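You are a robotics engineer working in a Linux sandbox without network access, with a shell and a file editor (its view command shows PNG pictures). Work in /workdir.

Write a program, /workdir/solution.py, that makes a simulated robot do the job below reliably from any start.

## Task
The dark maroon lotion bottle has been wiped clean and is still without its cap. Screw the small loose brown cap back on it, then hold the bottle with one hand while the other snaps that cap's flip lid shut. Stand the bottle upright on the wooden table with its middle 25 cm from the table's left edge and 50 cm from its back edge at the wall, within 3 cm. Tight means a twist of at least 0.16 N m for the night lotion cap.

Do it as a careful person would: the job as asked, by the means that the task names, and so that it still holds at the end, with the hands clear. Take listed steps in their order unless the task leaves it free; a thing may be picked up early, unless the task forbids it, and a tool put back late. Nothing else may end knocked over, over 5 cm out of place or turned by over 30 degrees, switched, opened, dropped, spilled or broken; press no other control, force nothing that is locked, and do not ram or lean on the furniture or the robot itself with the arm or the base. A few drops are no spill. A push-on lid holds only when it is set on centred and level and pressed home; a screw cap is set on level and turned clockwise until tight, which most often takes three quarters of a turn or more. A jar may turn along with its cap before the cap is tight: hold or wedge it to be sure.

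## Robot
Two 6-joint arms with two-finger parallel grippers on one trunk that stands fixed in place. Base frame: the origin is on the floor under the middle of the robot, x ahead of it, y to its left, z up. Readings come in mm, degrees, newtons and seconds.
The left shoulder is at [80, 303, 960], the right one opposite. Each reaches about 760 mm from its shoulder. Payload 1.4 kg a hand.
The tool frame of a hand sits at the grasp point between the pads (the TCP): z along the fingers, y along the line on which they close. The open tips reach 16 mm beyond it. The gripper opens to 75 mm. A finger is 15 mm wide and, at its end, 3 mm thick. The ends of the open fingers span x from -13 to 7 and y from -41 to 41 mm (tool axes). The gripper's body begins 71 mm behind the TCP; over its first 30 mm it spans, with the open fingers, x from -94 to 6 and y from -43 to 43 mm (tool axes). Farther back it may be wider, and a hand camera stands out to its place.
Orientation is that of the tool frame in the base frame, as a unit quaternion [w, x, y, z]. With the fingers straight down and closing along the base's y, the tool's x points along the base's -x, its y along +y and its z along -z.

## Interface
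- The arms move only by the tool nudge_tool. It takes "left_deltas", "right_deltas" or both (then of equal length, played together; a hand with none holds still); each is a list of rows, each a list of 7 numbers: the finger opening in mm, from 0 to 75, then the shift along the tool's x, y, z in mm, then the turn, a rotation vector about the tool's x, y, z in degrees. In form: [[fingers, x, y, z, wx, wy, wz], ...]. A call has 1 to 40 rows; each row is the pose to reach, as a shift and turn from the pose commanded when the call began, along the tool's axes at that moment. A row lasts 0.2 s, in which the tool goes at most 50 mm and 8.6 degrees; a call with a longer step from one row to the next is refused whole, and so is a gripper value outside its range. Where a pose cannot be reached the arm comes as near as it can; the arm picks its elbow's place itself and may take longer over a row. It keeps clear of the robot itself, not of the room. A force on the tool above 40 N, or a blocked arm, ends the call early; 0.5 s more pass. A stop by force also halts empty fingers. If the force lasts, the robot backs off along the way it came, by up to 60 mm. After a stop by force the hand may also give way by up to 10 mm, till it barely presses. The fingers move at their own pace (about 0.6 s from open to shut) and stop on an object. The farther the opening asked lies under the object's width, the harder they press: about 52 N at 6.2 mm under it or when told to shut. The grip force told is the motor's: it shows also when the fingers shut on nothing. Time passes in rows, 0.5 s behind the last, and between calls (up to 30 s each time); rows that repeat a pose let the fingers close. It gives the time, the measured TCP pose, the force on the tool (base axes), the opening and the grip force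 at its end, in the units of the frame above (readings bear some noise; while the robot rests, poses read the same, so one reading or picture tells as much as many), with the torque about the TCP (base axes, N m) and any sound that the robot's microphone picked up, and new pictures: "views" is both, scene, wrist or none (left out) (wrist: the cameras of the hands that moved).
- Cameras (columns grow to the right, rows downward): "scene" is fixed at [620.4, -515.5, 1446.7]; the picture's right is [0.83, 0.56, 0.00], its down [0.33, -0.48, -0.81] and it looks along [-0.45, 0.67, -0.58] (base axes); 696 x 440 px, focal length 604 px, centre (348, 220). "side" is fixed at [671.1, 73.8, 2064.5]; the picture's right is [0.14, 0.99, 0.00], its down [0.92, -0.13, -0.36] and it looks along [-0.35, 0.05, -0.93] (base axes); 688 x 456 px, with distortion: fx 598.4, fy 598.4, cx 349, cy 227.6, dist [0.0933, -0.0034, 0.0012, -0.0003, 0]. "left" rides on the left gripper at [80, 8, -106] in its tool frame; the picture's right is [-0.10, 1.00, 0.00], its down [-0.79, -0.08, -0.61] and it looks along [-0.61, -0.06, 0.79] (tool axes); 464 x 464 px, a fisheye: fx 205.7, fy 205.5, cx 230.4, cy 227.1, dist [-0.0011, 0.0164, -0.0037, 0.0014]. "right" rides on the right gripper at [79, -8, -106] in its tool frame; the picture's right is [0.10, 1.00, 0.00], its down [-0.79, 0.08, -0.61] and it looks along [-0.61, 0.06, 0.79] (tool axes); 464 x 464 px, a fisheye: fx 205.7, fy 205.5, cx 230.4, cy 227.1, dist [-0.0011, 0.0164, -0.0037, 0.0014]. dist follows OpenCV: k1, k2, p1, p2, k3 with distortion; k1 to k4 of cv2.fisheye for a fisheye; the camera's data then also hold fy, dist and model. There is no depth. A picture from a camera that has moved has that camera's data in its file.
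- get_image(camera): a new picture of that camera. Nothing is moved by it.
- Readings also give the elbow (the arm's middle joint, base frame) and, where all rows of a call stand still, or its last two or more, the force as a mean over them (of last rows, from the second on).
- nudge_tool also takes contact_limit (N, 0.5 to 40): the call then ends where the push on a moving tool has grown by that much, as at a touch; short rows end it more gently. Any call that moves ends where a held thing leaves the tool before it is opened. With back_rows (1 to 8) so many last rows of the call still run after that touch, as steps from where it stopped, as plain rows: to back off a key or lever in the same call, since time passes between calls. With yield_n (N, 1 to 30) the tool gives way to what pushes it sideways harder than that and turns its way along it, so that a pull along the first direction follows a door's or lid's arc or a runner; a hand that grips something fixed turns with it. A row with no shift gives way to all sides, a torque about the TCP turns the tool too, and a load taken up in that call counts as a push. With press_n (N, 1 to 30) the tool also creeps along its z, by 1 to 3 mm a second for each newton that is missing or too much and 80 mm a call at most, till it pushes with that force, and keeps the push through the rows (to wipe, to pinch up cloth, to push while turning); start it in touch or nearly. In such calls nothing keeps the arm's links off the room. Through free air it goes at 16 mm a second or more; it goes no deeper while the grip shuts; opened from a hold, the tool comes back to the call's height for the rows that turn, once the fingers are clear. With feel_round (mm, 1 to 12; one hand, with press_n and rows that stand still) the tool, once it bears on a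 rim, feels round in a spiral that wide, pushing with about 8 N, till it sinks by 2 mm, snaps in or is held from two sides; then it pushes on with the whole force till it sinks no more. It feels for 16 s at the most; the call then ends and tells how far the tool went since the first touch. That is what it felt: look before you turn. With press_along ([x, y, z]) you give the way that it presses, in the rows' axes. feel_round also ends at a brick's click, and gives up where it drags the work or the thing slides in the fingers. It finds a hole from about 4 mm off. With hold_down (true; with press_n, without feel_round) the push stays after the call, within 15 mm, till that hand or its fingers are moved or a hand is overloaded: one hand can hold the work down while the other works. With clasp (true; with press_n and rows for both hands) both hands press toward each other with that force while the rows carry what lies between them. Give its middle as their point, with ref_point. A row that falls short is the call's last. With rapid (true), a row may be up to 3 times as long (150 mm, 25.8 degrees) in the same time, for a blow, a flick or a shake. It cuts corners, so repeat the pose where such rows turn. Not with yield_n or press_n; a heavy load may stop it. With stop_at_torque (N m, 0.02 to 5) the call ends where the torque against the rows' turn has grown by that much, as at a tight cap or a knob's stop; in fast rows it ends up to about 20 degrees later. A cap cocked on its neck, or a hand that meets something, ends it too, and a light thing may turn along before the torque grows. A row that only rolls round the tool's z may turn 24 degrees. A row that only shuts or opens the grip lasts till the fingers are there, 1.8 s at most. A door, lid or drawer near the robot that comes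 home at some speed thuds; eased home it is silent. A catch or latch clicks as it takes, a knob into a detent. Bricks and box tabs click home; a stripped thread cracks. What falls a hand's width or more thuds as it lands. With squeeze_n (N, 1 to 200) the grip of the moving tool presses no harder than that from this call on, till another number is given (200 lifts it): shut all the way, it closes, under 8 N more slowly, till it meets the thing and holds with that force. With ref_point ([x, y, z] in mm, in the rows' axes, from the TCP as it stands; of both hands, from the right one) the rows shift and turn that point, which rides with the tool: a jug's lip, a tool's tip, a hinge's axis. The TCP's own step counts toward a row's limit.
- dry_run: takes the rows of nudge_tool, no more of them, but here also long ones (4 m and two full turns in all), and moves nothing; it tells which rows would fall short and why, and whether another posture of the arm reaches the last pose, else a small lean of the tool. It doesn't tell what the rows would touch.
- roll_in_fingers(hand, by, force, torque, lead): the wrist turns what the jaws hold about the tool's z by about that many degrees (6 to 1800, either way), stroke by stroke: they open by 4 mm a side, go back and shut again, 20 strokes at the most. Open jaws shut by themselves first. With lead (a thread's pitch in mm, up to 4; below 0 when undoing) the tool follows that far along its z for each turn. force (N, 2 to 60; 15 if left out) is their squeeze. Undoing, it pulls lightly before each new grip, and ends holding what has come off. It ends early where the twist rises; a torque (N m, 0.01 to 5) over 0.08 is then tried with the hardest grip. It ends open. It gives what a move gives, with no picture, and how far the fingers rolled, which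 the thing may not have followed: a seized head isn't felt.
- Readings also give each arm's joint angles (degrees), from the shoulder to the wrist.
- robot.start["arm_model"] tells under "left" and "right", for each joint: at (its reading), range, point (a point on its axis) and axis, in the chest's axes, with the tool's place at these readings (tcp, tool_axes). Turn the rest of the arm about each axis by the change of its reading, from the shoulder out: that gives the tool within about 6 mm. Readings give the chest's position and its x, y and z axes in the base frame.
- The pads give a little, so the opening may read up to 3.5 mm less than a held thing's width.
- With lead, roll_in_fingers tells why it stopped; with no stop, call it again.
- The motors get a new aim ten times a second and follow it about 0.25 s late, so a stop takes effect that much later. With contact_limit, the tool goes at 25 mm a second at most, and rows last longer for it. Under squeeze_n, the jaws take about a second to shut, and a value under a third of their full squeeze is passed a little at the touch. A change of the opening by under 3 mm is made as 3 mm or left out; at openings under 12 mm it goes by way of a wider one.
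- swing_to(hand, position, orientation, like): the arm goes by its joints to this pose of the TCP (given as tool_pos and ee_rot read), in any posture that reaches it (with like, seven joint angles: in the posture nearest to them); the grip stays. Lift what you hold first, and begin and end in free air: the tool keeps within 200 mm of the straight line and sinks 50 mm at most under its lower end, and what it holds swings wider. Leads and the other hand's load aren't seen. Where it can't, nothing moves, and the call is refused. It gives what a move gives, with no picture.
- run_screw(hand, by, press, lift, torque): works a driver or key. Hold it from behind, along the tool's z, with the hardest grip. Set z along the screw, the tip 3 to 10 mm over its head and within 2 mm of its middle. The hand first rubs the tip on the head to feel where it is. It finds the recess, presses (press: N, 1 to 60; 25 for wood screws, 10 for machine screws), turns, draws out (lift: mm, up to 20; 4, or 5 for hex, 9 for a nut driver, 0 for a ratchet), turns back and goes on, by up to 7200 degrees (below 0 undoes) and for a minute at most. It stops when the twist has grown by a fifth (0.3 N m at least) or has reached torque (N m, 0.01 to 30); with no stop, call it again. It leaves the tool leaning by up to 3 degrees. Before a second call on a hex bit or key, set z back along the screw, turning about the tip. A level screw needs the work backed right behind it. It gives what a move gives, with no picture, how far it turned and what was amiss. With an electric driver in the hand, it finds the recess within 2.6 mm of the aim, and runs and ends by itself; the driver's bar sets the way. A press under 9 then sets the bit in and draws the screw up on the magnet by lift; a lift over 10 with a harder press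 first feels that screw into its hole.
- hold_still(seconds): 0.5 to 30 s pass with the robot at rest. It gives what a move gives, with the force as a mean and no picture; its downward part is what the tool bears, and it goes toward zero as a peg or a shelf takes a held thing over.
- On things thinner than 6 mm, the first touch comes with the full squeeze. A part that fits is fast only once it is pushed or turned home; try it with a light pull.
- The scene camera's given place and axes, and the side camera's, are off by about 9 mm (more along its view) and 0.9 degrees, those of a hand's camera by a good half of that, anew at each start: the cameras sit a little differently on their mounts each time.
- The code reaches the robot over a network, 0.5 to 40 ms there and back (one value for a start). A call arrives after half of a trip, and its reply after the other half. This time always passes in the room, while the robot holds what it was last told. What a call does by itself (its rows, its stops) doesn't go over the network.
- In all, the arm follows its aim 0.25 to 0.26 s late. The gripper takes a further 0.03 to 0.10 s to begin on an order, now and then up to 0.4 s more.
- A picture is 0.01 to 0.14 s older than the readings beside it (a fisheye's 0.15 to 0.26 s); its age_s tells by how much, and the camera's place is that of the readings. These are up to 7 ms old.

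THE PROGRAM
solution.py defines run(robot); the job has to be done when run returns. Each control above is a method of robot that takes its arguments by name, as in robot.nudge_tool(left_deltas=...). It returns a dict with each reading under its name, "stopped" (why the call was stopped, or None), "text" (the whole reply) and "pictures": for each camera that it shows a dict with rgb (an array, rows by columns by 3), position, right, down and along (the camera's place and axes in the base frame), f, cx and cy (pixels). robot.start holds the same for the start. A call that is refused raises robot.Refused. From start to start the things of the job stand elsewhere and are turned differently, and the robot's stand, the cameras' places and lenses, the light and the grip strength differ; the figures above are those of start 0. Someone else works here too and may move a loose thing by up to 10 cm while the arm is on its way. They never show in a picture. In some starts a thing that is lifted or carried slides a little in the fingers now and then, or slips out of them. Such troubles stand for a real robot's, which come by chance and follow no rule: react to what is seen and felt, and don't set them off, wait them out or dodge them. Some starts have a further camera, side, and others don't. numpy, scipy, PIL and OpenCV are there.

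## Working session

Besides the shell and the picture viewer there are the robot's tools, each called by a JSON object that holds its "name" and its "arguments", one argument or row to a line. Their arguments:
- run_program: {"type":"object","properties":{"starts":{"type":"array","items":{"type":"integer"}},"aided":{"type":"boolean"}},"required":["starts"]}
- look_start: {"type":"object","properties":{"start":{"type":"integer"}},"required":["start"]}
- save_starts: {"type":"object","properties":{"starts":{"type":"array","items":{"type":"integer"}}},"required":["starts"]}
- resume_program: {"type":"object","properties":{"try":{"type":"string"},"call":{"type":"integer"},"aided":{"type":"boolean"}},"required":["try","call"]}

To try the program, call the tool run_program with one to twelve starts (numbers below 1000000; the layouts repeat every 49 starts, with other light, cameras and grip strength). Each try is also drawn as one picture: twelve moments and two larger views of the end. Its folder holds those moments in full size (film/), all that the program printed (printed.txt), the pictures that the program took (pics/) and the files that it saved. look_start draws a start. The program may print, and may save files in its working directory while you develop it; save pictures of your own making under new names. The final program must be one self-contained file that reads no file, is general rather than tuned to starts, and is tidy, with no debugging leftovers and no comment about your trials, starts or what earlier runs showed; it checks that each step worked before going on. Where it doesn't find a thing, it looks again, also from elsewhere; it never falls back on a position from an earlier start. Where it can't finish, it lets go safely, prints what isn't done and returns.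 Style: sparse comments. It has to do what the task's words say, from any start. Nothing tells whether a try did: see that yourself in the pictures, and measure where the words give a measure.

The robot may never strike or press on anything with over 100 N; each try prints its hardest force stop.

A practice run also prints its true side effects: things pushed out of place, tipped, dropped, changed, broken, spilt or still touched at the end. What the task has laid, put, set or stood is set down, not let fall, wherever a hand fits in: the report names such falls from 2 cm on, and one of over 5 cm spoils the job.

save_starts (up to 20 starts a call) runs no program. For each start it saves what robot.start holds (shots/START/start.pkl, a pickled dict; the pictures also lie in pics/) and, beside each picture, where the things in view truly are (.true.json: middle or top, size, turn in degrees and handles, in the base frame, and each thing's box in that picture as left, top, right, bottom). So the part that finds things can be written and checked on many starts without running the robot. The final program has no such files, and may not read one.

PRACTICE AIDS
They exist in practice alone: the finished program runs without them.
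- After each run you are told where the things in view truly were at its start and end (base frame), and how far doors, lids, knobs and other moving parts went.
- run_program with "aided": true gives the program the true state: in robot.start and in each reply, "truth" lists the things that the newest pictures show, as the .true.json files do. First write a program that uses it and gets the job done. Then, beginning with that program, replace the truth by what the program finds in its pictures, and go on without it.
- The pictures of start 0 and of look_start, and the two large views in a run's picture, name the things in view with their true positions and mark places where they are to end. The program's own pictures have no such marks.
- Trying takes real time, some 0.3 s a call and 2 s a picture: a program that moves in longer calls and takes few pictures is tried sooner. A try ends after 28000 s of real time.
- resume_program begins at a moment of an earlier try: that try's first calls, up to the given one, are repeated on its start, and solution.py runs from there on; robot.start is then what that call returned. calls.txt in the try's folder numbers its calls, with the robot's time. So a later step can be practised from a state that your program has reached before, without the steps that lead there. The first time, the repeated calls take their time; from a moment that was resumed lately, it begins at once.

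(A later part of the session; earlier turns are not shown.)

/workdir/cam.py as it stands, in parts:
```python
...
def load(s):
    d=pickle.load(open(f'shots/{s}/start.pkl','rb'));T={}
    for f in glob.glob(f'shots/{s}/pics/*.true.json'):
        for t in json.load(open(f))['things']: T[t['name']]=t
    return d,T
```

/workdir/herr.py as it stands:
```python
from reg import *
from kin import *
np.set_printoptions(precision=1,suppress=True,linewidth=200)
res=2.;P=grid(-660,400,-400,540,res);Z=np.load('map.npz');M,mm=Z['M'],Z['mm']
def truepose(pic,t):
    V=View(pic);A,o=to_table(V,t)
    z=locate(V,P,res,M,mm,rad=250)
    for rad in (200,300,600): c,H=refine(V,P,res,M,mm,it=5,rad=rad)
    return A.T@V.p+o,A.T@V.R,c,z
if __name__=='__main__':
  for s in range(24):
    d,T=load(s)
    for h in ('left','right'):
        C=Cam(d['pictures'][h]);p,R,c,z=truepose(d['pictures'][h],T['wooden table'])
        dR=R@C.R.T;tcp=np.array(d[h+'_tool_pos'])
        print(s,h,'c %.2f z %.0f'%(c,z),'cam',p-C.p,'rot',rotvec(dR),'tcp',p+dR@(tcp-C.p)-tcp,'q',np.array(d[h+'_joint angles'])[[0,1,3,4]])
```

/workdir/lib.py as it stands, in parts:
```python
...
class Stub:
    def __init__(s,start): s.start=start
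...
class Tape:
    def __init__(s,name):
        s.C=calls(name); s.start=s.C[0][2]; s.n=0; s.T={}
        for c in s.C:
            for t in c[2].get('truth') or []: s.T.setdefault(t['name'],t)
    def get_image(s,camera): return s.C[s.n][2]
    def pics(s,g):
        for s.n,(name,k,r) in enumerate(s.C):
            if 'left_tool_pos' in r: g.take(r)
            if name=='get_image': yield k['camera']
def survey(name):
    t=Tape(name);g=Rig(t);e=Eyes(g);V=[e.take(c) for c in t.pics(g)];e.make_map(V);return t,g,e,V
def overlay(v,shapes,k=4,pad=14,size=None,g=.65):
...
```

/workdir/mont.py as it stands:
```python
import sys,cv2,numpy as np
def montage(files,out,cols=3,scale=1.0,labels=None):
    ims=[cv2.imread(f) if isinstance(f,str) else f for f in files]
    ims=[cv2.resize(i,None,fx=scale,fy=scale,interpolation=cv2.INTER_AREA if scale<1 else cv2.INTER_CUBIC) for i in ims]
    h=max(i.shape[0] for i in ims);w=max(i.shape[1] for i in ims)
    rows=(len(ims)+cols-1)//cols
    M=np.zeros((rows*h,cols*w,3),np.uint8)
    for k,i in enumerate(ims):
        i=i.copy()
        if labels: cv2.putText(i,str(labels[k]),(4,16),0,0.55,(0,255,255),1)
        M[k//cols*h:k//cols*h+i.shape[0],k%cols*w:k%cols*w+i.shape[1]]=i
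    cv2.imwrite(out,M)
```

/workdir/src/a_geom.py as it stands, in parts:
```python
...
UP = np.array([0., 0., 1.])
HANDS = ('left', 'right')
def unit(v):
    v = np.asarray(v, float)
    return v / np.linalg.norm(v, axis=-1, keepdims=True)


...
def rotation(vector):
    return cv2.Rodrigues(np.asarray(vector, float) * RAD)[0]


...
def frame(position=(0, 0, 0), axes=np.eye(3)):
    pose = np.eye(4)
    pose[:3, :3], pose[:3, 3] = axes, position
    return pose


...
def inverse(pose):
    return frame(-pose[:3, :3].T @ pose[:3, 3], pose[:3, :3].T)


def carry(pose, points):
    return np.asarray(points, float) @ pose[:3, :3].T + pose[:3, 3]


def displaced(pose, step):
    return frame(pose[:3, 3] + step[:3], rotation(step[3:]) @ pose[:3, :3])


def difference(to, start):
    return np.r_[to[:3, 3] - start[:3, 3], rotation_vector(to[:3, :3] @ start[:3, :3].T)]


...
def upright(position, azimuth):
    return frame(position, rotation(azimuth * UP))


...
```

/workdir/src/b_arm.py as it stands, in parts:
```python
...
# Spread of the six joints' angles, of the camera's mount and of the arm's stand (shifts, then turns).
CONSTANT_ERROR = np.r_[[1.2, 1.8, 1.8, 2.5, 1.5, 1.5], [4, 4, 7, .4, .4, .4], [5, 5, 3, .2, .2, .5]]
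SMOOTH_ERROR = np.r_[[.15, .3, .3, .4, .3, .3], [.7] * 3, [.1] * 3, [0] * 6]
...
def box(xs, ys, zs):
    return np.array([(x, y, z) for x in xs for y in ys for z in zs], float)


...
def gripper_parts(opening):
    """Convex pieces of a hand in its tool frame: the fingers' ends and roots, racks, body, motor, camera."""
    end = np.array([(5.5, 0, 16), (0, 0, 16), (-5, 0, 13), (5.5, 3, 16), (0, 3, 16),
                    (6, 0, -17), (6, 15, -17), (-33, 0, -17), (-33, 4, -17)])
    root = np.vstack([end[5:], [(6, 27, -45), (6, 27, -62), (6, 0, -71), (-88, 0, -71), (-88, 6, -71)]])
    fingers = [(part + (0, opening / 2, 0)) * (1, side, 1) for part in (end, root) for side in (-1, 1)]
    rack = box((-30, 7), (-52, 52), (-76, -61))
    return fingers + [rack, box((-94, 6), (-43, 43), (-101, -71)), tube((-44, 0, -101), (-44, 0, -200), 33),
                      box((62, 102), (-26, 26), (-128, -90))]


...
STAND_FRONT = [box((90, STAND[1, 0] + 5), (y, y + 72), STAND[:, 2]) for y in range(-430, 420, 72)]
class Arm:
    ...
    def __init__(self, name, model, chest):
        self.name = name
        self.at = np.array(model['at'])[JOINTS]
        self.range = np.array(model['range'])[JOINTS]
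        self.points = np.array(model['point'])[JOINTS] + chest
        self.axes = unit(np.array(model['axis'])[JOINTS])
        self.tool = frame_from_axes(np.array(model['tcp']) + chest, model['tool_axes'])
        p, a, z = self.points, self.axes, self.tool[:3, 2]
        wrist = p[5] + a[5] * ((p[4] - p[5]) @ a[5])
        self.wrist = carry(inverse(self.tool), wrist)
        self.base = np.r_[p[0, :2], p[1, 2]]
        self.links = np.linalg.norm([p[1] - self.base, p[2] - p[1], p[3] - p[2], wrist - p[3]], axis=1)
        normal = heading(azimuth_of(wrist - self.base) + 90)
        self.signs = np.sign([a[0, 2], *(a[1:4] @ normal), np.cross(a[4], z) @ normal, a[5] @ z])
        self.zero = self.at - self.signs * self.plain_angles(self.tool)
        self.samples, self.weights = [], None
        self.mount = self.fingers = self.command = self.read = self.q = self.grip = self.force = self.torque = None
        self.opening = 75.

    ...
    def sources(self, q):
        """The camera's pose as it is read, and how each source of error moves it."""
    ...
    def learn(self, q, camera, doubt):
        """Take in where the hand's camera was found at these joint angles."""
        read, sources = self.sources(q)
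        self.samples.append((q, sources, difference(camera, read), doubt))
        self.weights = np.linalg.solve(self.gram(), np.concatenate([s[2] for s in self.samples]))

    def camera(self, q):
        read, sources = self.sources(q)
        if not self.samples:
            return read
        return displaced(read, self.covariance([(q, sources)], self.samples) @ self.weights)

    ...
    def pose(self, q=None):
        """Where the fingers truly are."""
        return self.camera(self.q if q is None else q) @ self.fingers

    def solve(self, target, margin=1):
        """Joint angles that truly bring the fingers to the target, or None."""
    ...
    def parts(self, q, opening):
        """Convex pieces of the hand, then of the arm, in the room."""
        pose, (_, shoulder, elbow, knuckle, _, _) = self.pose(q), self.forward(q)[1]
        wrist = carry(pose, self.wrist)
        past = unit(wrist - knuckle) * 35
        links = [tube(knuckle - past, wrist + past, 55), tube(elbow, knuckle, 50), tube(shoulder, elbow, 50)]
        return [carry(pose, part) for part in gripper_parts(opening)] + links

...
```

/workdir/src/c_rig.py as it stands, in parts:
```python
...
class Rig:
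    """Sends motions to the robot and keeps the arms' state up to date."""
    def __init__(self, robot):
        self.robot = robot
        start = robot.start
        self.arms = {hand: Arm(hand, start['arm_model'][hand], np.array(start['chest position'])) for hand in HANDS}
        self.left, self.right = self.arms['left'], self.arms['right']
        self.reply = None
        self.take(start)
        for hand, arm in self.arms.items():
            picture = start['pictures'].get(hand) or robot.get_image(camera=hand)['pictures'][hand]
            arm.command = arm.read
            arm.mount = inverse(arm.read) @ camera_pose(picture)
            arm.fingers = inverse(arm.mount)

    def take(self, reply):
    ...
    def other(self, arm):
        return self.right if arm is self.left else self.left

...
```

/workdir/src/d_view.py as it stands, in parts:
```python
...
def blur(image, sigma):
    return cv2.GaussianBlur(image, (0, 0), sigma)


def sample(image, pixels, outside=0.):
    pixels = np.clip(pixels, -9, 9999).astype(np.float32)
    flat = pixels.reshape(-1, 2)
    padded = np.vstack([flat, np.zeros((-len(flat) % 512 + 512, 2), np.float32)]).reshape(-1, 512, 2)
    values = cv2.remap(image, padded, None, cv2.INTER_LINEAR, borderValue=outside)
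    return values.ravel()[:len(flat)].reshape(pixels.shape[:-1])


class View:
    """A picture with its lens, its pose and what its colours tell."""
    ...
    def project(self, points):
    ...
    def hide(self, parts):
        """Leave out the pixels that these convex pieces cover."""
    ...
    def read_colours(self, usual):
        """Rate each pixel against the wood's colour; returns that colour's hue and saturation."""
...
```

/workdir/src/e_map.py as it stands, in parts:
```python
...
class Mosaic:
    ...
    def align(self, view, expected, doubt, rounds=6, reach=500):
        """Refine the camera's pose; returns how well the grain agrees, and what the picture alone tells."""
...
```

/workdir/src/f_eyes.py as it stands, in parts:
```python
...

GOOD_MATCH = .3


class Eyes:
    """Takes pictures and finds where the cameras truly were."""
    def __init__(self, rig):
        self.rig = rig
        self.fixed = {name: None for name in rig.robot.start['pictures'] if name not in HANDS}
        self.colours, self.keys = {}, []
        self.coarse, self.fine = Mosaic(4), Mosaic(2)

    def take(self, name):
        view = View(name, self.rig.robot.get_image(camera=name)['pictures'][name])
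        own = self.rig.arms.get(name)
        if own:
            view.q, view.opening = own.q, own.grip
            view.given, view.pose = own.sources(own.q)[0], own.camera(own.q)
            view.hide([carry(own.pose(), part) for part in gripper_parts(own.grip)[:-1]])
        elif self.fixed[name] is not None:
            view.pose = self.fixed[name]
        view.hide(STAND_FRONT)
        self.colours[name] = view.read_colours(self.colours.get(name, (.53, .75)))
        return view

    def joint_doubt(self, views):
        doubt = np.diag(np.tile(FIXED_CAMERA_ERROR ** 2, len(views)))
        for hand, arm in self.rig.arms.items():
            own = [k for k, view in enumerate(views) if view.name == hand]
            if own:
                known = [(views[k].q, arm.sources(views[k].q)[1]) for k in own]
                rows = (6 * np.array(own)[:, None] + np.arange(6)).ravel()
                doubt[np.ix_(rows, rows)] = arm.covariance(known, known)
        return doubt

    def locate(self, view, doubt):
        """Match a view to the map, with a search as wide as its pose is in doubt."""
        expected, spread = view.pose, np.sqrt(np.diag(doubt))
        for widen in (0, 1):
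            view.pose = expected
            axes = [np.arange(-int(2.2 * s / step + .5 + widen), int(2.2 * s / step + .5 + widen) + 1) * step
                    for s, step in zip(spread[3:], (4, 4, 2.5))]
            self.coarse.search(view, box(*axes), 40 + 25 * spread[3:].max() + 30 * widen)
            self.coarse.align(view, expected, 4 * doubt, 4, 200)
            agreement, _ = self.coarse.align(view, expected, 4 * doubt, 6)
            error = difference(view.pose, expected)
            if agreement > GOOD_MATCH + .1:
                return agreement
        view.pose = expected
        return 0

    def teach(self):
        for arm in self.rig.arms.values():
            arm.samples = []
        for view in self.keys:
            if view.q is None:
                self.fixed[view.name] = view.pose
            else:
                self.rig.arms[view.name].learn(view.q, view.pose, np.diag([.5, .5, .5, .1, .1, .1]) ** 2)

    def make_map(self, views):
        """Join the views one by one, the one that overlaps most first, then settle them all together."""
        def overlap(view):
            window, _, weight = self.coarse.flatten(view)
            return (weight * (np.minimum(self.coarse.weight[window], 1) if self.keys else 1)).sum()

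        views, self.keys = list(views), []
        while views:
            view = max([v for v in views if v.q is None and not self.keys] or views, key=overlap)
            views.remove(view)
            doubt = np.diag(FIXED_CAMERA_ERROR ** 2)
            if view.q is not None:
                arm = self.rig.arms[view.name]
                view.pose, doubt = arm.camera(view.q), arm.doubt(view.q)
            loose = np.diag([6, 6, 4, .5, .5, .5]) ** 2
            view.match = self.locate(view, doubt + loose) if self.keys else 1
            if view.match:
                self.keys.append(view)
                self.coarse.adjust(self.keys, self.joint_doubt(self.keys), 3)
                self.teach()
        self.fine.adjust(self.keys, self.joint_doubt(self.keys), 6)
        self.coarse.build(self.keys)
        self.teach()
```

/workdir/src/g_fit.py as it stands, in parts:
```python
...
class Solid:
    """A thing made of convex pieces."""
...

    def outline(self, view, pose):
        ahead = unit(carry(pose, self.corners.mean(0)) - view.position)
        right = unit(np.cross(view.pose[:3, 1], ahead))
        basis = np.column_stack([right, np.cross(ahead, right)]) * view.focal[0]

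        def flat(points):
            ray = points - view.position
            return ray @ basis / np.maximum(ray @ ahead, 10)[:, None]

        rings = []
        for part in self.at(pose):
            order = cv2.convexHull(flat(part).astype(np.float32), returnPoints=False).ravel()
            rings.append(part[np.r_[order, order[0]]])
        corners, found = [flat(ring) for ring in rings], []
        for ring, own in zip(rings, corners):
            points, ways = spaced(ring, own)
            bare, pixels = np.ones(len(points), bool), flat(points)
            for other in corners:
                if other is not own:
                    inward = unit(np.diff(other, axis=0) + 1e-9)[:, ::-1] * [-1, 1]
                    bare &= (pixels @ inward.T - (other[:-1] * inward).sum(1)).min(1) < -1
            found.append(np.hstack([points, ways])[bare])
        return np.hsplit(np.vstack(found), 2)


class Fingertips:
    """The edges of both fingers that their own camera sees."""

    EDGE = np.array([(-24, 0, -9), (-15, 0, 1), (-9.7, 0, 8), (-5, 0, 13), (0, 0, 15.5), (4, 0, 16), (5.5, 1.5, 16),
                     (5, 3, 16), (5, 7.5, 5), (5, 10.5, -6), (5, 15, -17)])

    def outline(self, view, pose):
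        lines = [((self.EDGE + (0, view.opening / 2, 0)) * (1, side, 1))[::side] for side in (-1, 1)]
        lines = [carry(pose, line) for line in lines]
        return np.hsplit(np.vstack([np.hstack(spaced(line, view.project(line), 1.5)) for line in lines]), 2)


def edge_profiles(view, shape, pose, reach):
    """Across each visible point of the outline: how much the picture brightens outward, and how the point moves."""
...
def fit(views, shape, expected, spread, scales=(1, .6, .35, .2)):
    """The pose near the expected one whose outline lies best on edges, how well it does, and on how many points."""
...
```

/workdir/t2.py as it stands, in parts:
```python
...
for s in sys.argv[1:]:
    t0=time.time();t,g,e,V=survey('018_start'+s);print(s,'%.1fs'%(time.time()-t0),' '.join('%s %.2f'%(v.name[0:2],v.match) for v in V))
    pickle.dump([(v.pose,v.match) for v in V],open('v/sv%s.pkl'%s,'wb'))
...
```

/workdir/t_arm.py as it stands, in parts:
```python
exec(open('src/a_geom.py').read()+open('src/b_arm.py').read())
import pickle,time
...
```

View /workdir/v/a.png

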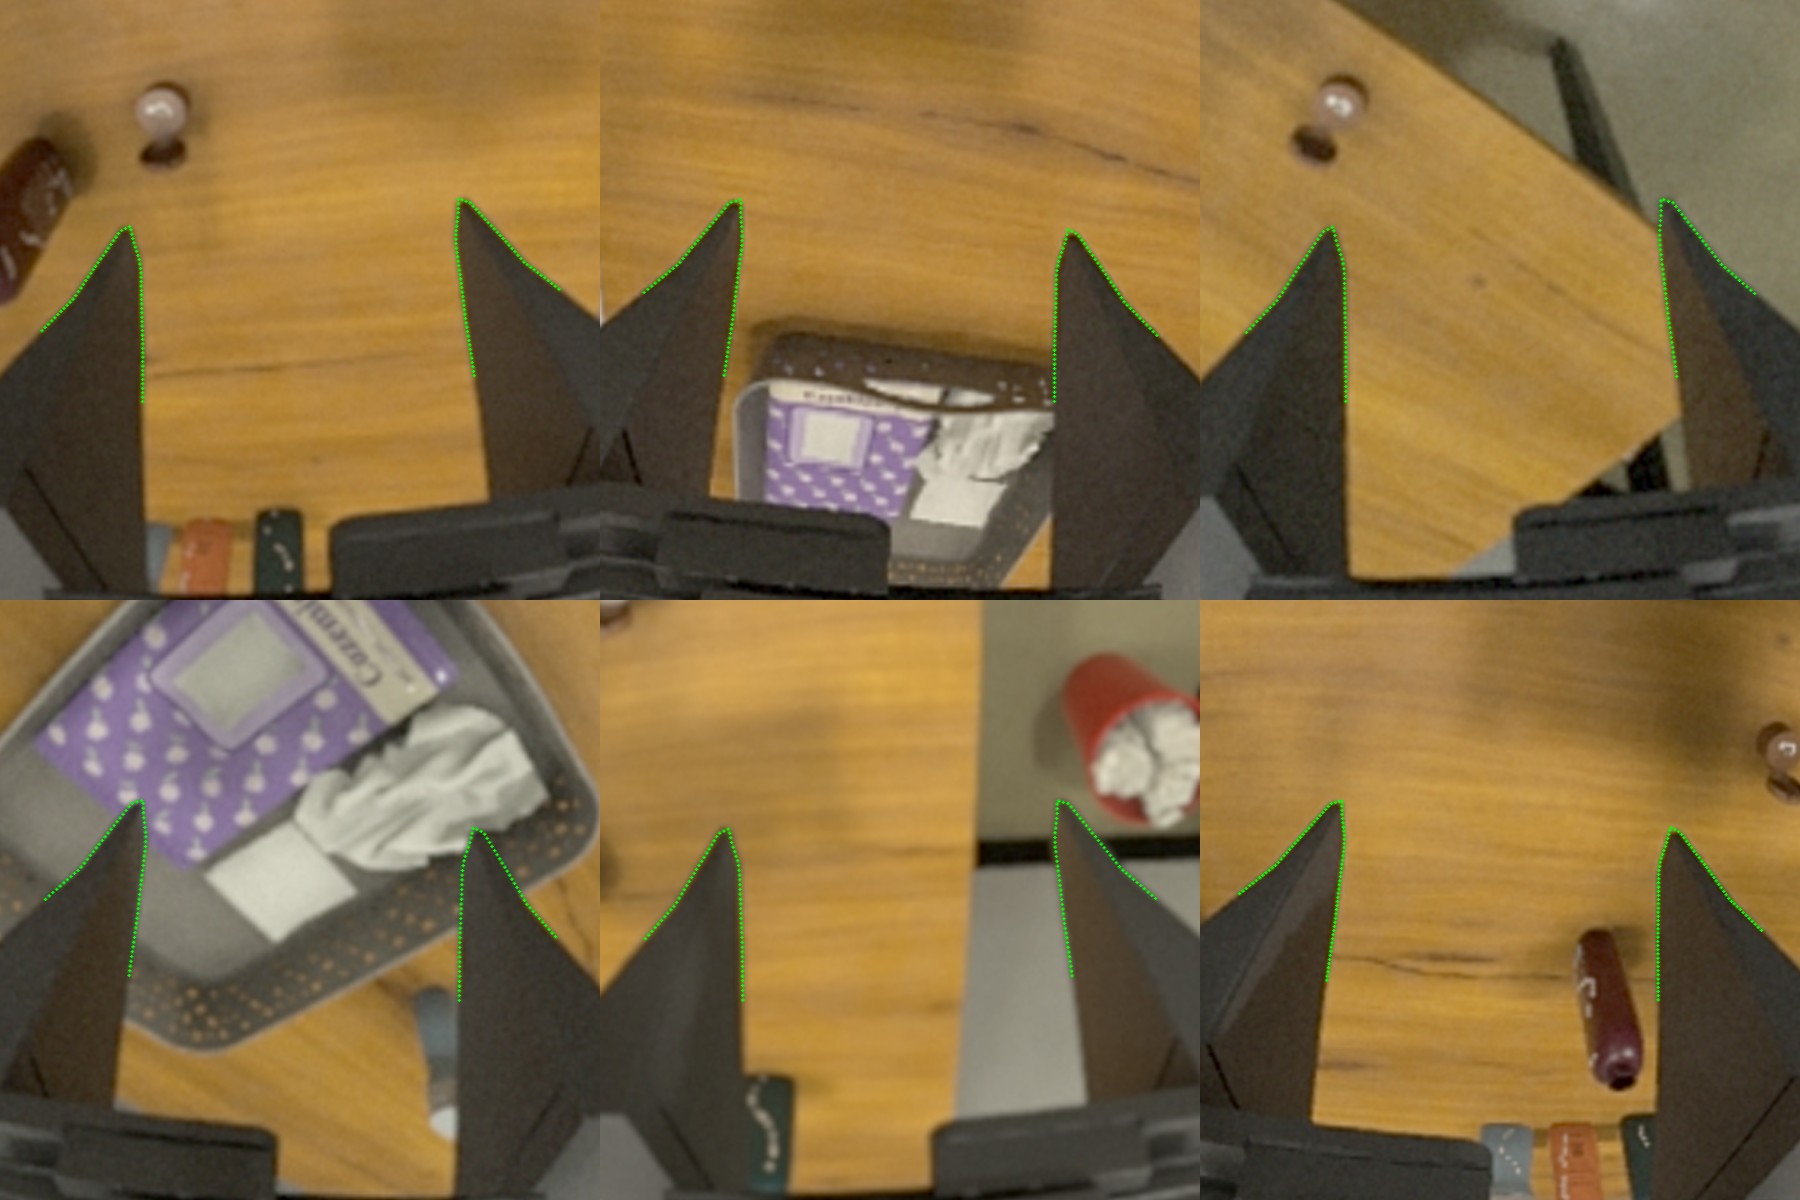

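```bash
cd /workdir && python3 - <<'E'
s=open('src/g_fit.py').read()
a=s.index("    EDGE = np.array");b=s.index("    def outline(self, view, pose):\n        lines")
s=s[:a]+"""    EDGE = np.array([(-26, .8, -6), (-16.5, 0, 3.6), (-4.4, -.2, 15.6), (-1.7, -.2, 16.9), (7.9, -.3, 16.3),
                     (6.9, 2.5, 16.3), (6.2, 5.1, 4), (4.7, 8.1, -6), (5, 12.2, -17)])

"""+s[b:]
open('src/g_fit.py','w').write(s)
s=open('src/b_arm.py').read()
s=s.replace("""    end = np.array([(5.5, 0, 16), (0, 0, 16), (-5, 0, 13), (5.5, 3, 16), (0, 3, 16),
                    (6, 0, -17), (6, 15, -17), (-33, 0, -17), (-33, 4, -17)])
    root = np.vstack([end[5:],""","""    end = np.array([(7, 0, 16), (7, 3, 16), (-4, 0, 16), (-4, 3, 16),
                    (6, 0, -17), (6, 12, -17), (-36, 0, -17), (-36, 4, -17)])
    root = np.vstack([end[4:],""")
open('src/b_arm.py','w').write(s)
E
cat > t5.py <<'E'
from lib import *
import herr
t=Tape('017_start6');g=Rig(t);e=Eyes(g);F=Fingertips();out={}
for c in t.pics(g):
    r=t.C[t.n][2];a=g.arms[c]
    if t.n in(2,4):
        v=View(c,r['pictures'][c]);v.opening=a.grip;v.read_colours((.53,.75));v.contrasts=v.contrasts[:1];v.pose=a.mount
        p,qq,n=fit([v],F,np.eye(4),np.array([5,5,5,.4,.4,.4]));a.mount=inverse(p)@a.mount;a.fingers=inverse(a.mount);print(c,difference(p,np.eye(4)),qq)
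    v=e.take(c)
    p=dict(rgb=v.rgb,position=v.position,right=v.pose[:3,0],down=v.pose[:3,1],along=v.pose[:3,2],f=v.focal[0],fy=v.focal[1],cx=v.centre[0],cy=v.centre[1],model='fisheye',dist=v.dist)
    pp,RR,cc,z=herr.truepose(p,t.T['wooden table'])
    if cc>.4: v.pose=frame(pp,RR);a.learn(a.q,v.pose,np.diag([.5,.5,.5,.1,.1,.1])**2)
    v.T={x['name']:x for x in r['truth']};v.cc=cc;v.tool=v.pose@a.fingers;v.other=g.other(a).parts(g.other(a).q,g.other(a).grip)
    out[t.n]=v
print({k:round(v.cc,2) for k,v in out.items()})
pickle.dump({k:v.__dict__ for k,v in out.items()},open('v/c17.pkl','wb'))
E
python3 t5.py
cat >> lib.py <<'E'
def c17():
    o={}
    for k,d in pickle.load(open('/workdir/v/c17.pkl','rb')).items(): v=View.__new__(View);v.__dict__=d;o[k]=v
    return o
def true_bottle(T): b=T['night lotion bottle'];return upright(np.array(b['centre'])-65*UP,b['yaw'])
def true_cap(T): b=T['night lotion cap'];return upright(np.array(b['centre'])-9*UP,b['yaw']+90)
E
cat > t6.py <<'E'
from lib import *
V=c17()
def ring(a,b,z,n=2,count=28):
    t=np.arange(count)*2*np.pi/count;c,s=np.cos(t),np.sin(t);r=(np.abs(c)**n+np.abs(s)**n)**(-1/n)
    return np.column_stack([a*r*c,b*r*s,np.full(count,z)])
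def bottle(p):
    a,b,n,a0,b0,z1,a2,b2,a3,b3,z3,rn=p
    return Solid(np.vstack([ring(a0,b0,0,n),ring(a,b,8,n),ring(a,b,z1,n),ring(a2,b2,(z1+2*z3)/3,n),ring(a3,b3,z3,(n+2)/2)]),np.vstack([ring(rn,rn,115),ring(rn,rn,130)]))
def cap(p,ang=100):
    r,h,rl,z0,z1,px,pz,tab,tw=p
    lid=frame([px,0,pz],rotation([0,ang,0]))@frame([-px,0,-pz])
    return Solid(np.vstack([ring(r,r,0),ring(r,r,h)]),carry(lid,np.vstack([ring(rl,rl,z0),ring(rl,rl,z1)])),carry(lid,box((-tab,-10),(-tw,tw),(z1-2,z1))),box((13,18),(-3,3),(17,20)))
def shape_fit(make,p,sg,items,sp):
    p0=p=np.array(p,float);sg=np.array(sg,float);poses=[P for v,P in items]
    for it in range(8):
        S=make(p);H=np.diag(sg**-2.);b=-(p-p0)/sg**2;R=[]
        for k,(v,P0) in enumerate(items):
            P,qq,n=fit([v],S,P0,sp);poses[k]=P
            rise,m=edge_profiles(v,S,P,4);o=np.arange(-4,5);near=rise**2*np.exp(-(o/2.5)**2/2);gap=near@o/(near.sum(1)+1e-9)*1.15
            w=(rise.max(1)>.25)/(1+gap**2/2)*3
            X,W=S.outline(v,P);px=v.project(X);ok=sample(v.free,px)>.5;X,W,px=X[ok],W[ok],px[ok];out=unit(v.project(X+.1*W)-px)[:,::-1]*[1,-1]
            J=[]
            for e in np.eye(len(p)):
                X2,W2=make(p+.2*e*np.minimum(sg,1)).outline(v,P);p2=v.project(X2);o2=unit(v.project(X2+.1*W2)-p2)[:,::-1]*[1,-1];j=np.linalg.norm(px[:,None]-p2,axis=2).argmin(1)
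                J.append(np.clip(((p2[j]-px)*(o2[j]+out)/2).sum(1)/.2/(e@np.minimum(sg,1)),-4,4))
            J=np.array(J).T;d=difference(P,P0);A=(m.T*w)@m+np.diag(sp**-2.);bp=(m.T*w)@gap-d/sp**2;B=(J.T*w)@m
            H+=(J.T*w)@J-B@np.linalg.solve(A,B.T);b+=(J.T*w)@gap-B@np.linalg.solve(A,bp);R.append(np.sqrt(w@gap**2/(w.sum()+1e-9)))
        p=p+.7*np.linalg.solve(H,b);print(p,'%.2f'%np.median(R))
    for (v,P0),P in zip(items,poses): print(difference(P,P0),end=' ')
    print()
    return [overlay(v,[(make(p),P)],size=370) for (v,_),P in zip(items,poses)]
ims=[]
items=[(V[k],true_bottle(V[k].T)) for k in (2,4,6,20,22,24,26,29,31)]
for s in ('3','7','13'):
    t,g,e,W=survey('018_start'+s);B=true_bottle(t.T);B=fit(W,bottle([28,17.5,2.5,25,15,100,24,16,14,13,118,11]),B,np.array([8,8,.1,.1,.1,3]))[0]
    items+=[(v,B) for v in W if v.fisheye and np.linalg.norm(v.position-B[:3,3])<330 and sample(v.free,v.project(carry(B,[[0,0,60]])))[0]>.5]
print(len(items))
ims+=shape_fit(bottle,[28,17.5,2.5,25,15,100,24,16,14,13,118,11],[.5,.5,.5,2,2,6,3,2,3,2,3,1],items,np.array([1,1,.5,.3,.3,1]))[:14]
items=[(V[k],true_cap(V[k].T)) for k in (6,8,10,12,14,16)]
ims+=shape_fit(cap,[15,18,14.5,19,25.4,14.3,19,15.2,5],[.5,.5,1,1,1,.3,.3,1,2],items,np.array([1,1,.5,.3,.3,1]))
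montage(ims,'v/a.png',5)
E
python3 t6.py
```

```text
right [ 0.2 -3.7 -6.8  0.4 -0.  -0.1] 0.64654577
left [ 9.6  0.4 -1.5  0.2 -0.4 -0.2] 0.5584387
{2: np.float64(0.8), 4: np.float64(0.74), 6: np.float64(0.64), 8: np.float64(0.41), 10: np.float64(0.32), 12: np.float64(0.42), 14: np.float64(0.6), 16: np.float64(0.61), 18: np.float64(0.65), 20: np.float64(0.88), 22: np.float64(0.86), 24: np.float64(0.83), 26: np.float64(0.87), 29: np.float64(0.79), 31: np.float64(0.79), 34: np.float64(0.75), 36: np.float64(0.75), 37: np.float64(0.67), 39: np.float64(0.71), 41: np.float64(0.74), 43: np.float64(0.75), 45: np.float64(0.74), 47: np.float64(0.74), 49: np.float64(0.74), 51: np.float64(0.74), 52: np.float64(0.7), 54: np.float64(0.79), 56: np.float64(0.74), 58: np.float64(0.63), 60: np.float64(0.56), 62: np.float64(0.64), 64: np.float64(0.69), 65: np.float64(0.66), 68: np.float64(0.57), 69: np.float64(0.59), 71: np.float64(0.63), 73: np.float64(0.6), 76: np.float64(0.6), 78: np.float64(0.6), 80: np.float64(0.53), 82: np.float64(0.47), 84: np.float64(0.55), 86: np.float64(0.57), 89: np.float64(0.6), 91: np.float64(0.73), 94: np.float64(0.78), 96: np.float64(0.75), 98: np.float64(0.77), 99: np.float64(0.62), 101: np.float64(0.77), 102: np.float64(0.6), 104: np.float64(0.77), 105: np.float64(0.63), 107: np.float64(0.78), 108: np.float64(0.66), 110: np.float64(0.78), 111: np.float64(0.67), 113: np.float64(0.76), 114: np.float64(0.68), 116: np.float64(0.77), 117: np.float64(0.68), 119: np.float64(0.77), 120: np.float64(0.68), 122: np.float64(0.77), 123: np.float64(0.68), 125: np.float64(0.76), 126: np.float64(0.67), 128: np.float64(0.77), 129: np.float64(0.66), 131: np.float64(0.77), 132: np.float64(0.65), 134: np.float64(0.77), 135: np.float64(0.65), 137: np.float64(0.78), 138: np.float64(0.66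)}
10
[ 27.3  16.8   2.5  23.7  14.2 103.6  22.4  15.7  13.5  12.8 120.6  10.8] 0.76
[ 27.   16.4   2.5  23.4  14.  105.4  21.6  15.6  13.4  12.7 121.3  10.3] 0.60
[ 26.9  16.2   2.5  23.4  14.1 106.2  21.2  15.6  13.4  12.8 121.3   9.9] 0.44
[ 26.8  16.1   2.5  23.3  14.  106.6  21.   15.6  13.7  12.9 121.4   9.8] 0.37
[ 26.8  16.1   2.5  23.3  14.  106.8  21.   15.6  13.7  12.9 121.4   9.7] 0.35
[ 26.8  16.1   2.6  23.3  14.  106.9  20.8  15.6  13.8  12.9 121.4   9.7] 0.35
[ 26.8  16.    2.6  23.3  14.  107.3  20.8  15.6  13.7  13.5 121.2   9.7] 0.35
[ 26.8  16.    2.6  23.3  14.  107.3  20.7  15.6  13.9  12.8 121.1   9.7] 0.35
[ 1.  -0.9 -0.3  0.2  0.1 -0.1] [-0.3 -1.4  0.  -0.1  0.  -1.4] [ 0.3 -1.2  0.1 -0.1  0.1 -0.3] [ 0.3 -1.2 -0.   0.2 -0.1  0.3] [ 0.  -1.6  0.2 -0.1  0.1  0.7] [-0.6 -0.9  0.8 -0.2 -0.1  0.6] [-0.1 -0.3  1.1  0.7 -0.4 -0.5] [-0.4 -3.1  1.1 -0.2  0.5  0.9] [-0.  -2.4  0.9 -0.2  0.1  0.2] [-0.8 -1.  -0.2 -0.2 -0.  -0.9] 
[14.6 17.7 14.  19.8 25.4 14.3 18.9 14.2  5.4] 0.97
[14.4 17.6 13.7 20.  25.2 14.3 18.9 13.9  5.1] 0.52
[14.3 17.6 13.6 20.3 25.  14.3 18.9 14.2  5. ] 0.43
[14.2 17.7 13.6 20.2 24.7 14.3 18.9 14.4  6.2] 0.41
[14.2 17.7 13.6 20.3 24.5 14.3 18.9 14.6  6.7] 0.41
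[14.2 17.8 13.5 20.3 24.2 14.3 19.  14.8  6.8] 0.40
[14.2 17.8 13.6 20.5 24.  14.2 19.  15.   6.8] 0.39
[14.2 17.7 13.6 20.5 23.8 14.2 19.  15.2  6.8] 0.40
[ 0.2 -1.4  0.   0.1 -0.  -0.2] [ 0.6 -1.4  0.2  0.   0.  -0.2] [ 0.4 -1.6  0.1  0.1  0.   0.1] [ 0.4 -1.3  0.3  0.1 -0.  -0.2] [ 0.6 -1.2  0.3  0.   0.   0.1] [ 0.9 -2.1 -0.   0.   0.   0.2] 
```

View /workdir/v/a.png

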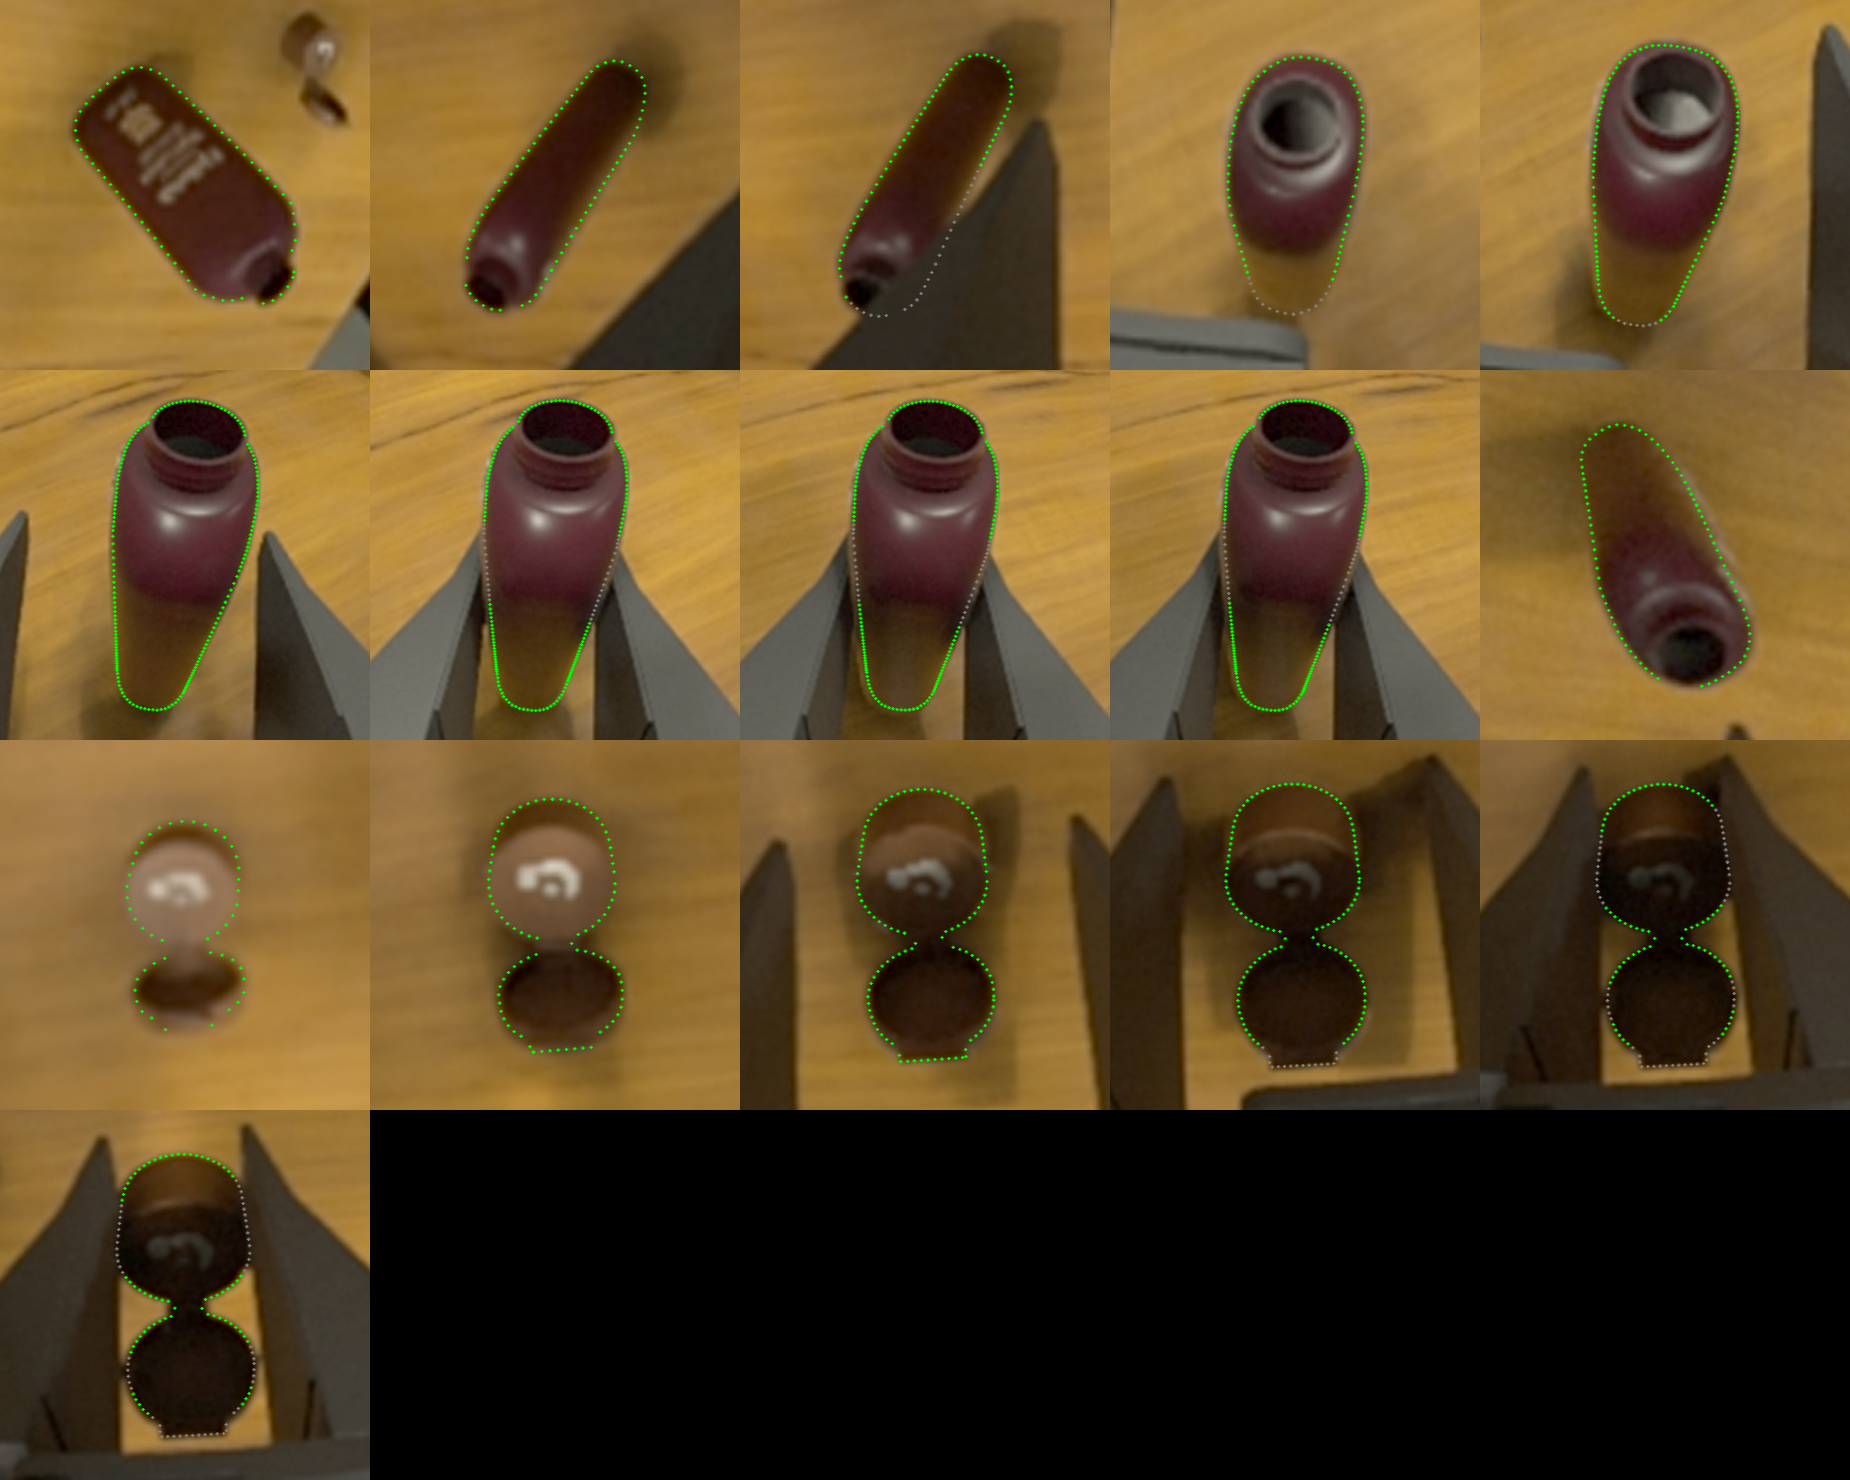

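```bash
cd /workdir && python3 - <<'E'
s=open('src/f_eyes.py').read()
a=s.index("    def take(self, name):");b=s.index("    def joint_doubt")
s=s[:a]+'''    def take(self, name):
        view = View(name, self.rig.robot.get_image(camera=name)['pictures'][name])
        own = self.rig.arms.get(name)
        if own:
            if not self.keys:
                self.find_mount(own, view)
            view.q, view.pose = own.q, own.camera(own.q)
            view.hide([carry(own.pose(), part) for part in gripper_parts(own.grip)[:-1]])
        elif self.fixed[name] is not None:
            view.pose = self.fixed[name]
        view.hide(STAND_FRONT)
        for arm in self.rig.arms.values():
            if arm is not own and self.keys:
                view.hide(arm.parts(arm.q, arm.grip))
        self.colours[name] = view.read_colours(self.colours.get(name, (.53, .75)))
        return view

    def find_mount(self, arm, view):
        """Where the camera truly sits on its hand, from where it sees the fingertips."""
        view.pose, view.contrasts = inverse(arm.read) @ view.given, [blur(view.rgb[..., 1].astype(np.float32), .9)]
        tool, quality, _ = fit([view], Fingertips(arm.grip), np.eye(4), np.array([5, 5, 6, .4, .4, .4]))
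        if quality > .48:
            self.mounts[arm.name].append(difference(tool, np.eye(4)))
            arm.mount = inverse(displaced(np.eye(4), np.median(self.mounts[arm.name], 0))) @ view.pose

    def look(self, name):
        """A picture whose pose is matched to the map; a hand's picture also teaches its arm."""
        view, arm = self.take(name), self.rig.arms.get(name)
        if arm:
            expected, doubt = view.pose, arm.doubt(arm.q) + MAP_DOUBT
            if np.sqrt(np.diag(doubt))[3:].max() > .6:
                self.locate(view, doubt)
            else:
                self.coarse.align(view, expected, doubt, 3, 350)
            view.match, information = self.fine.align(view, expected, 4 * doubt, 6, 350)
            error, noise = difference(view.pose, expected), np.linalg.inv(information + 1e-4 * np.eye(6)) + MAP_DOUBT
            view.odd = error @ np.linalg.solve(doubt + noise, error)
            if view.match > GOOD_MATCH and view.odd < 150 * view.match:
                arm.learn(arm.q, view.pose, noise)
            view.pose = arm.camera(arm.q)
        return view

'''+s[b:]
s=s.replace("GOOD_MATCH = .3\n","GOOD_MATCH = .3\nMAP_DOUBT = np.diag([.4, .4, .4, .08, .08, .08]) ** 2\n")
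s=s.replace("self.colours, self.keys = {}, []","self.colours, self.keys, self.mounts = {}, [], {hand: [] for hand in HANDS}")
s=s.replace("view.pose, np.diag([.5, .5, .5, .1, .1, .1]) ** 2)","view.pose, MAP_DOUBT)")
s=s.replace("""                view.pose, doubt = arm.camera(view.q), arm.doubt(view.q)
""","""                view.given, view.pose, doubt = arm.sources(view.q)[0], arm.camera(view.q), arm.doubt(view.q)
""")
s=s.replace("            error = difference(view.pose, expected)\n            if agreement","            if agreement")
open('src/h_eyes.py','w').write(s)
import os;os.remove('src/f_eyes.py')
s=open('src/g_fit.py').read()
s=s.replace("""    def outline(self, view, pose):
        lines = [((self.EDGE + (0, view.opening / 2, 0)) * (1, side, 1))[::side] for side in (-1, 1)]
        lines = [carry(pose, line) for line in lines]
""","""    def __init__(self, opening):
        self.lines = [((self.EDGE + (0, opening / 2, 0)) * (1, side, 1))[::side] for side in (-1, 1)]

    def outline(self, view, pose):
        lines = [carry(pose, line) for line in self.lines]
""")
open('src/g_fit.py','w').write(s)
s=open('src/b_arm.py').read()
s=s.replace("[4, 4, 7, .4, .4, .4]","[1.5, 1.5, 2, .4, .4, .4]").replace("self.mount = self.fingers = self.command","self.mount = self.command").replace("@ self.fingers","@ inverse(self.mount)")
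open('src/b_arm.py','w').write(s)
s=open('src/c_rig.py').read()
s=s.replace("            arm.fingers = inverse(arm.mount)\n","")
open('src/c_rig.py','w').write(s)
E
cat >> lib.py <<'E'
def cached(name):
    f='/workdir/v/sv_%s.pkl'%name
    if not os.path.exists(f):
        t,g,e,V=survey(name);g.robot=None;pickle.dump((t.T,g,e,V),open(f,'wb'))
    return pickle.load(open(f,'rb'))
E
cat > t7.py <<'E'
from lib import *
for s in sys.argv[1:]:
    T,g,e,V=cached('018_start'+s);print(s,' '.join('%s %.2f'%(v.name[0:2],v.match) for v in V));
    for h in HANDS: print('   ',len(e.mounts[h]),np.median(e.mounts[h],0),np.std(e.mounts[h],0))
E
rm -f v/sv_*; (python3 t7.py 0 3 7 13 > v/o1.txt 2>&1 & python3 t7.py 44 57 76 83 > v/o2.txt 2>&1; wait); cat v/o1.txt v/o2.txt
```

```text
0 le 0.95 ri 0.79 sc 0.91 si 1.00 le 0.70 le 0.65 le 0.85 ri 0.83 ri 0.76 ri 0.85
    4 [ 4.4 -1.6 -5.4 -0.2 -0.1  0.1] [0.9 0.6 2.2 0.5 0.1 0.3]
    4 [-1.7 -1.9 -6.6  0.   0.   0.1] [0.5 0.2 0.4 0.  0.1 0. ]
3 le 0.84 ri 0.88 sc 0.93 si 1.00 le 0.89 le 0.81 le 0.89 ri 0.82 ri 0.81 ri 0.90
    4 [-3.8 -2.3  7.   0.1 -0.2  0. ] [0.2 0.5 0.2 0.  0.  0. ]
    4 [-4.7 -4.7  1.2 -0.   0.   0.1] [0.9 0.6 2.  0.2 0.  0.2]
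7 le 0.82 ri 0.89 sc 0.88 si 1.00 le 0.78 le 0.69 le 0.89 ri 0.80 ri 0.78 ri 0.94
    4 [-1.6 -1.5  7.6 -0.1 -0.1  0. ] [0.4 0.3 0.2 0.  0.1 0.1]
    4 [ 4.1 -0.3  4.7  0.3  0.  -0.3] [0.4 0.6 0.1 0.  0.  0. ]
13 le 0.90 ri 0.57 sc 0.94 si 1.00 le 0.84 le 0.79 le 0.93 ri 0.84 ri 0.79 ri 0.90
    4 [ 0.9  2.8 -1.6 -0.1 -0.2  0. ] [0.4 0.1 0.1 0.  0.1 0. ]
    4 [ 1.6 -2.3  0.5 -0.2  0.   0.2] [0.3 0.3 0.2 0.1 0.1 0.1]
44 le 0.86 ri 0.88 sc 0.93 si 1.00 le 0.77 le 0.70 le 0.90 ri 0.78 ri 0.76 ri 0.91
    4 [ 5.   2.3 -5.1 -0.1 -0.1  0. ] [0.5 0.7 0.2 0.1 0.  0.1]
    4 [-6.3  1.6 -1.7  0.2  0.1  0.1] [0.3 0.5 0.4 0.1 0.  0. ]
57 le 0.85 ri 0.75 sc 0.88 si 1.00 le 0.75 le 0.71 le 0.86 ri 0.82 ri 0.78 ri 0.85
    4 [ 2.4 -1.8 -3.9 -0.4 -0.1  0.4] [0.6 0.3 0.3 0.1 0.  0. ]
    4 [ 3.1  1.3  3.8  0.6 -0.1 -0.4] [0.4 0.4 0.5 0.  0.  0. ]
76 le 0.86 ri 0.67 sc 0.90 si 1.00 le 0.81 le 0.69 le 0.87 ri 0.87 ri 0.90 ri 0.90
    4 [-3.  -9.   1.4 -0.3 -0.1  0.3] [0.3 0.1 0.2 0.1 0.1 0.1]
    3 [-2.1  1.7  1.7 -0.1 -0.   0.2] [0.6 0.6 0.  0.  0.  0. ]
83 le 0.91 ri 0.73 sc 0.87 si 1.00 le 0.68 le 0.75 le 0.88 ri 0.86 ri 0.79 ri 0.80
    3 [ 7.9 -0.2 -9.6 -0.1  0.1  0.1] [0.3 0.2 0.2 0.  0.1 0. ]
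    4 [ 0.5  3.2 11.3  0.4 -0.  -0.3] [0.6 0.6 0.8 0.1 0.  0.1]
```

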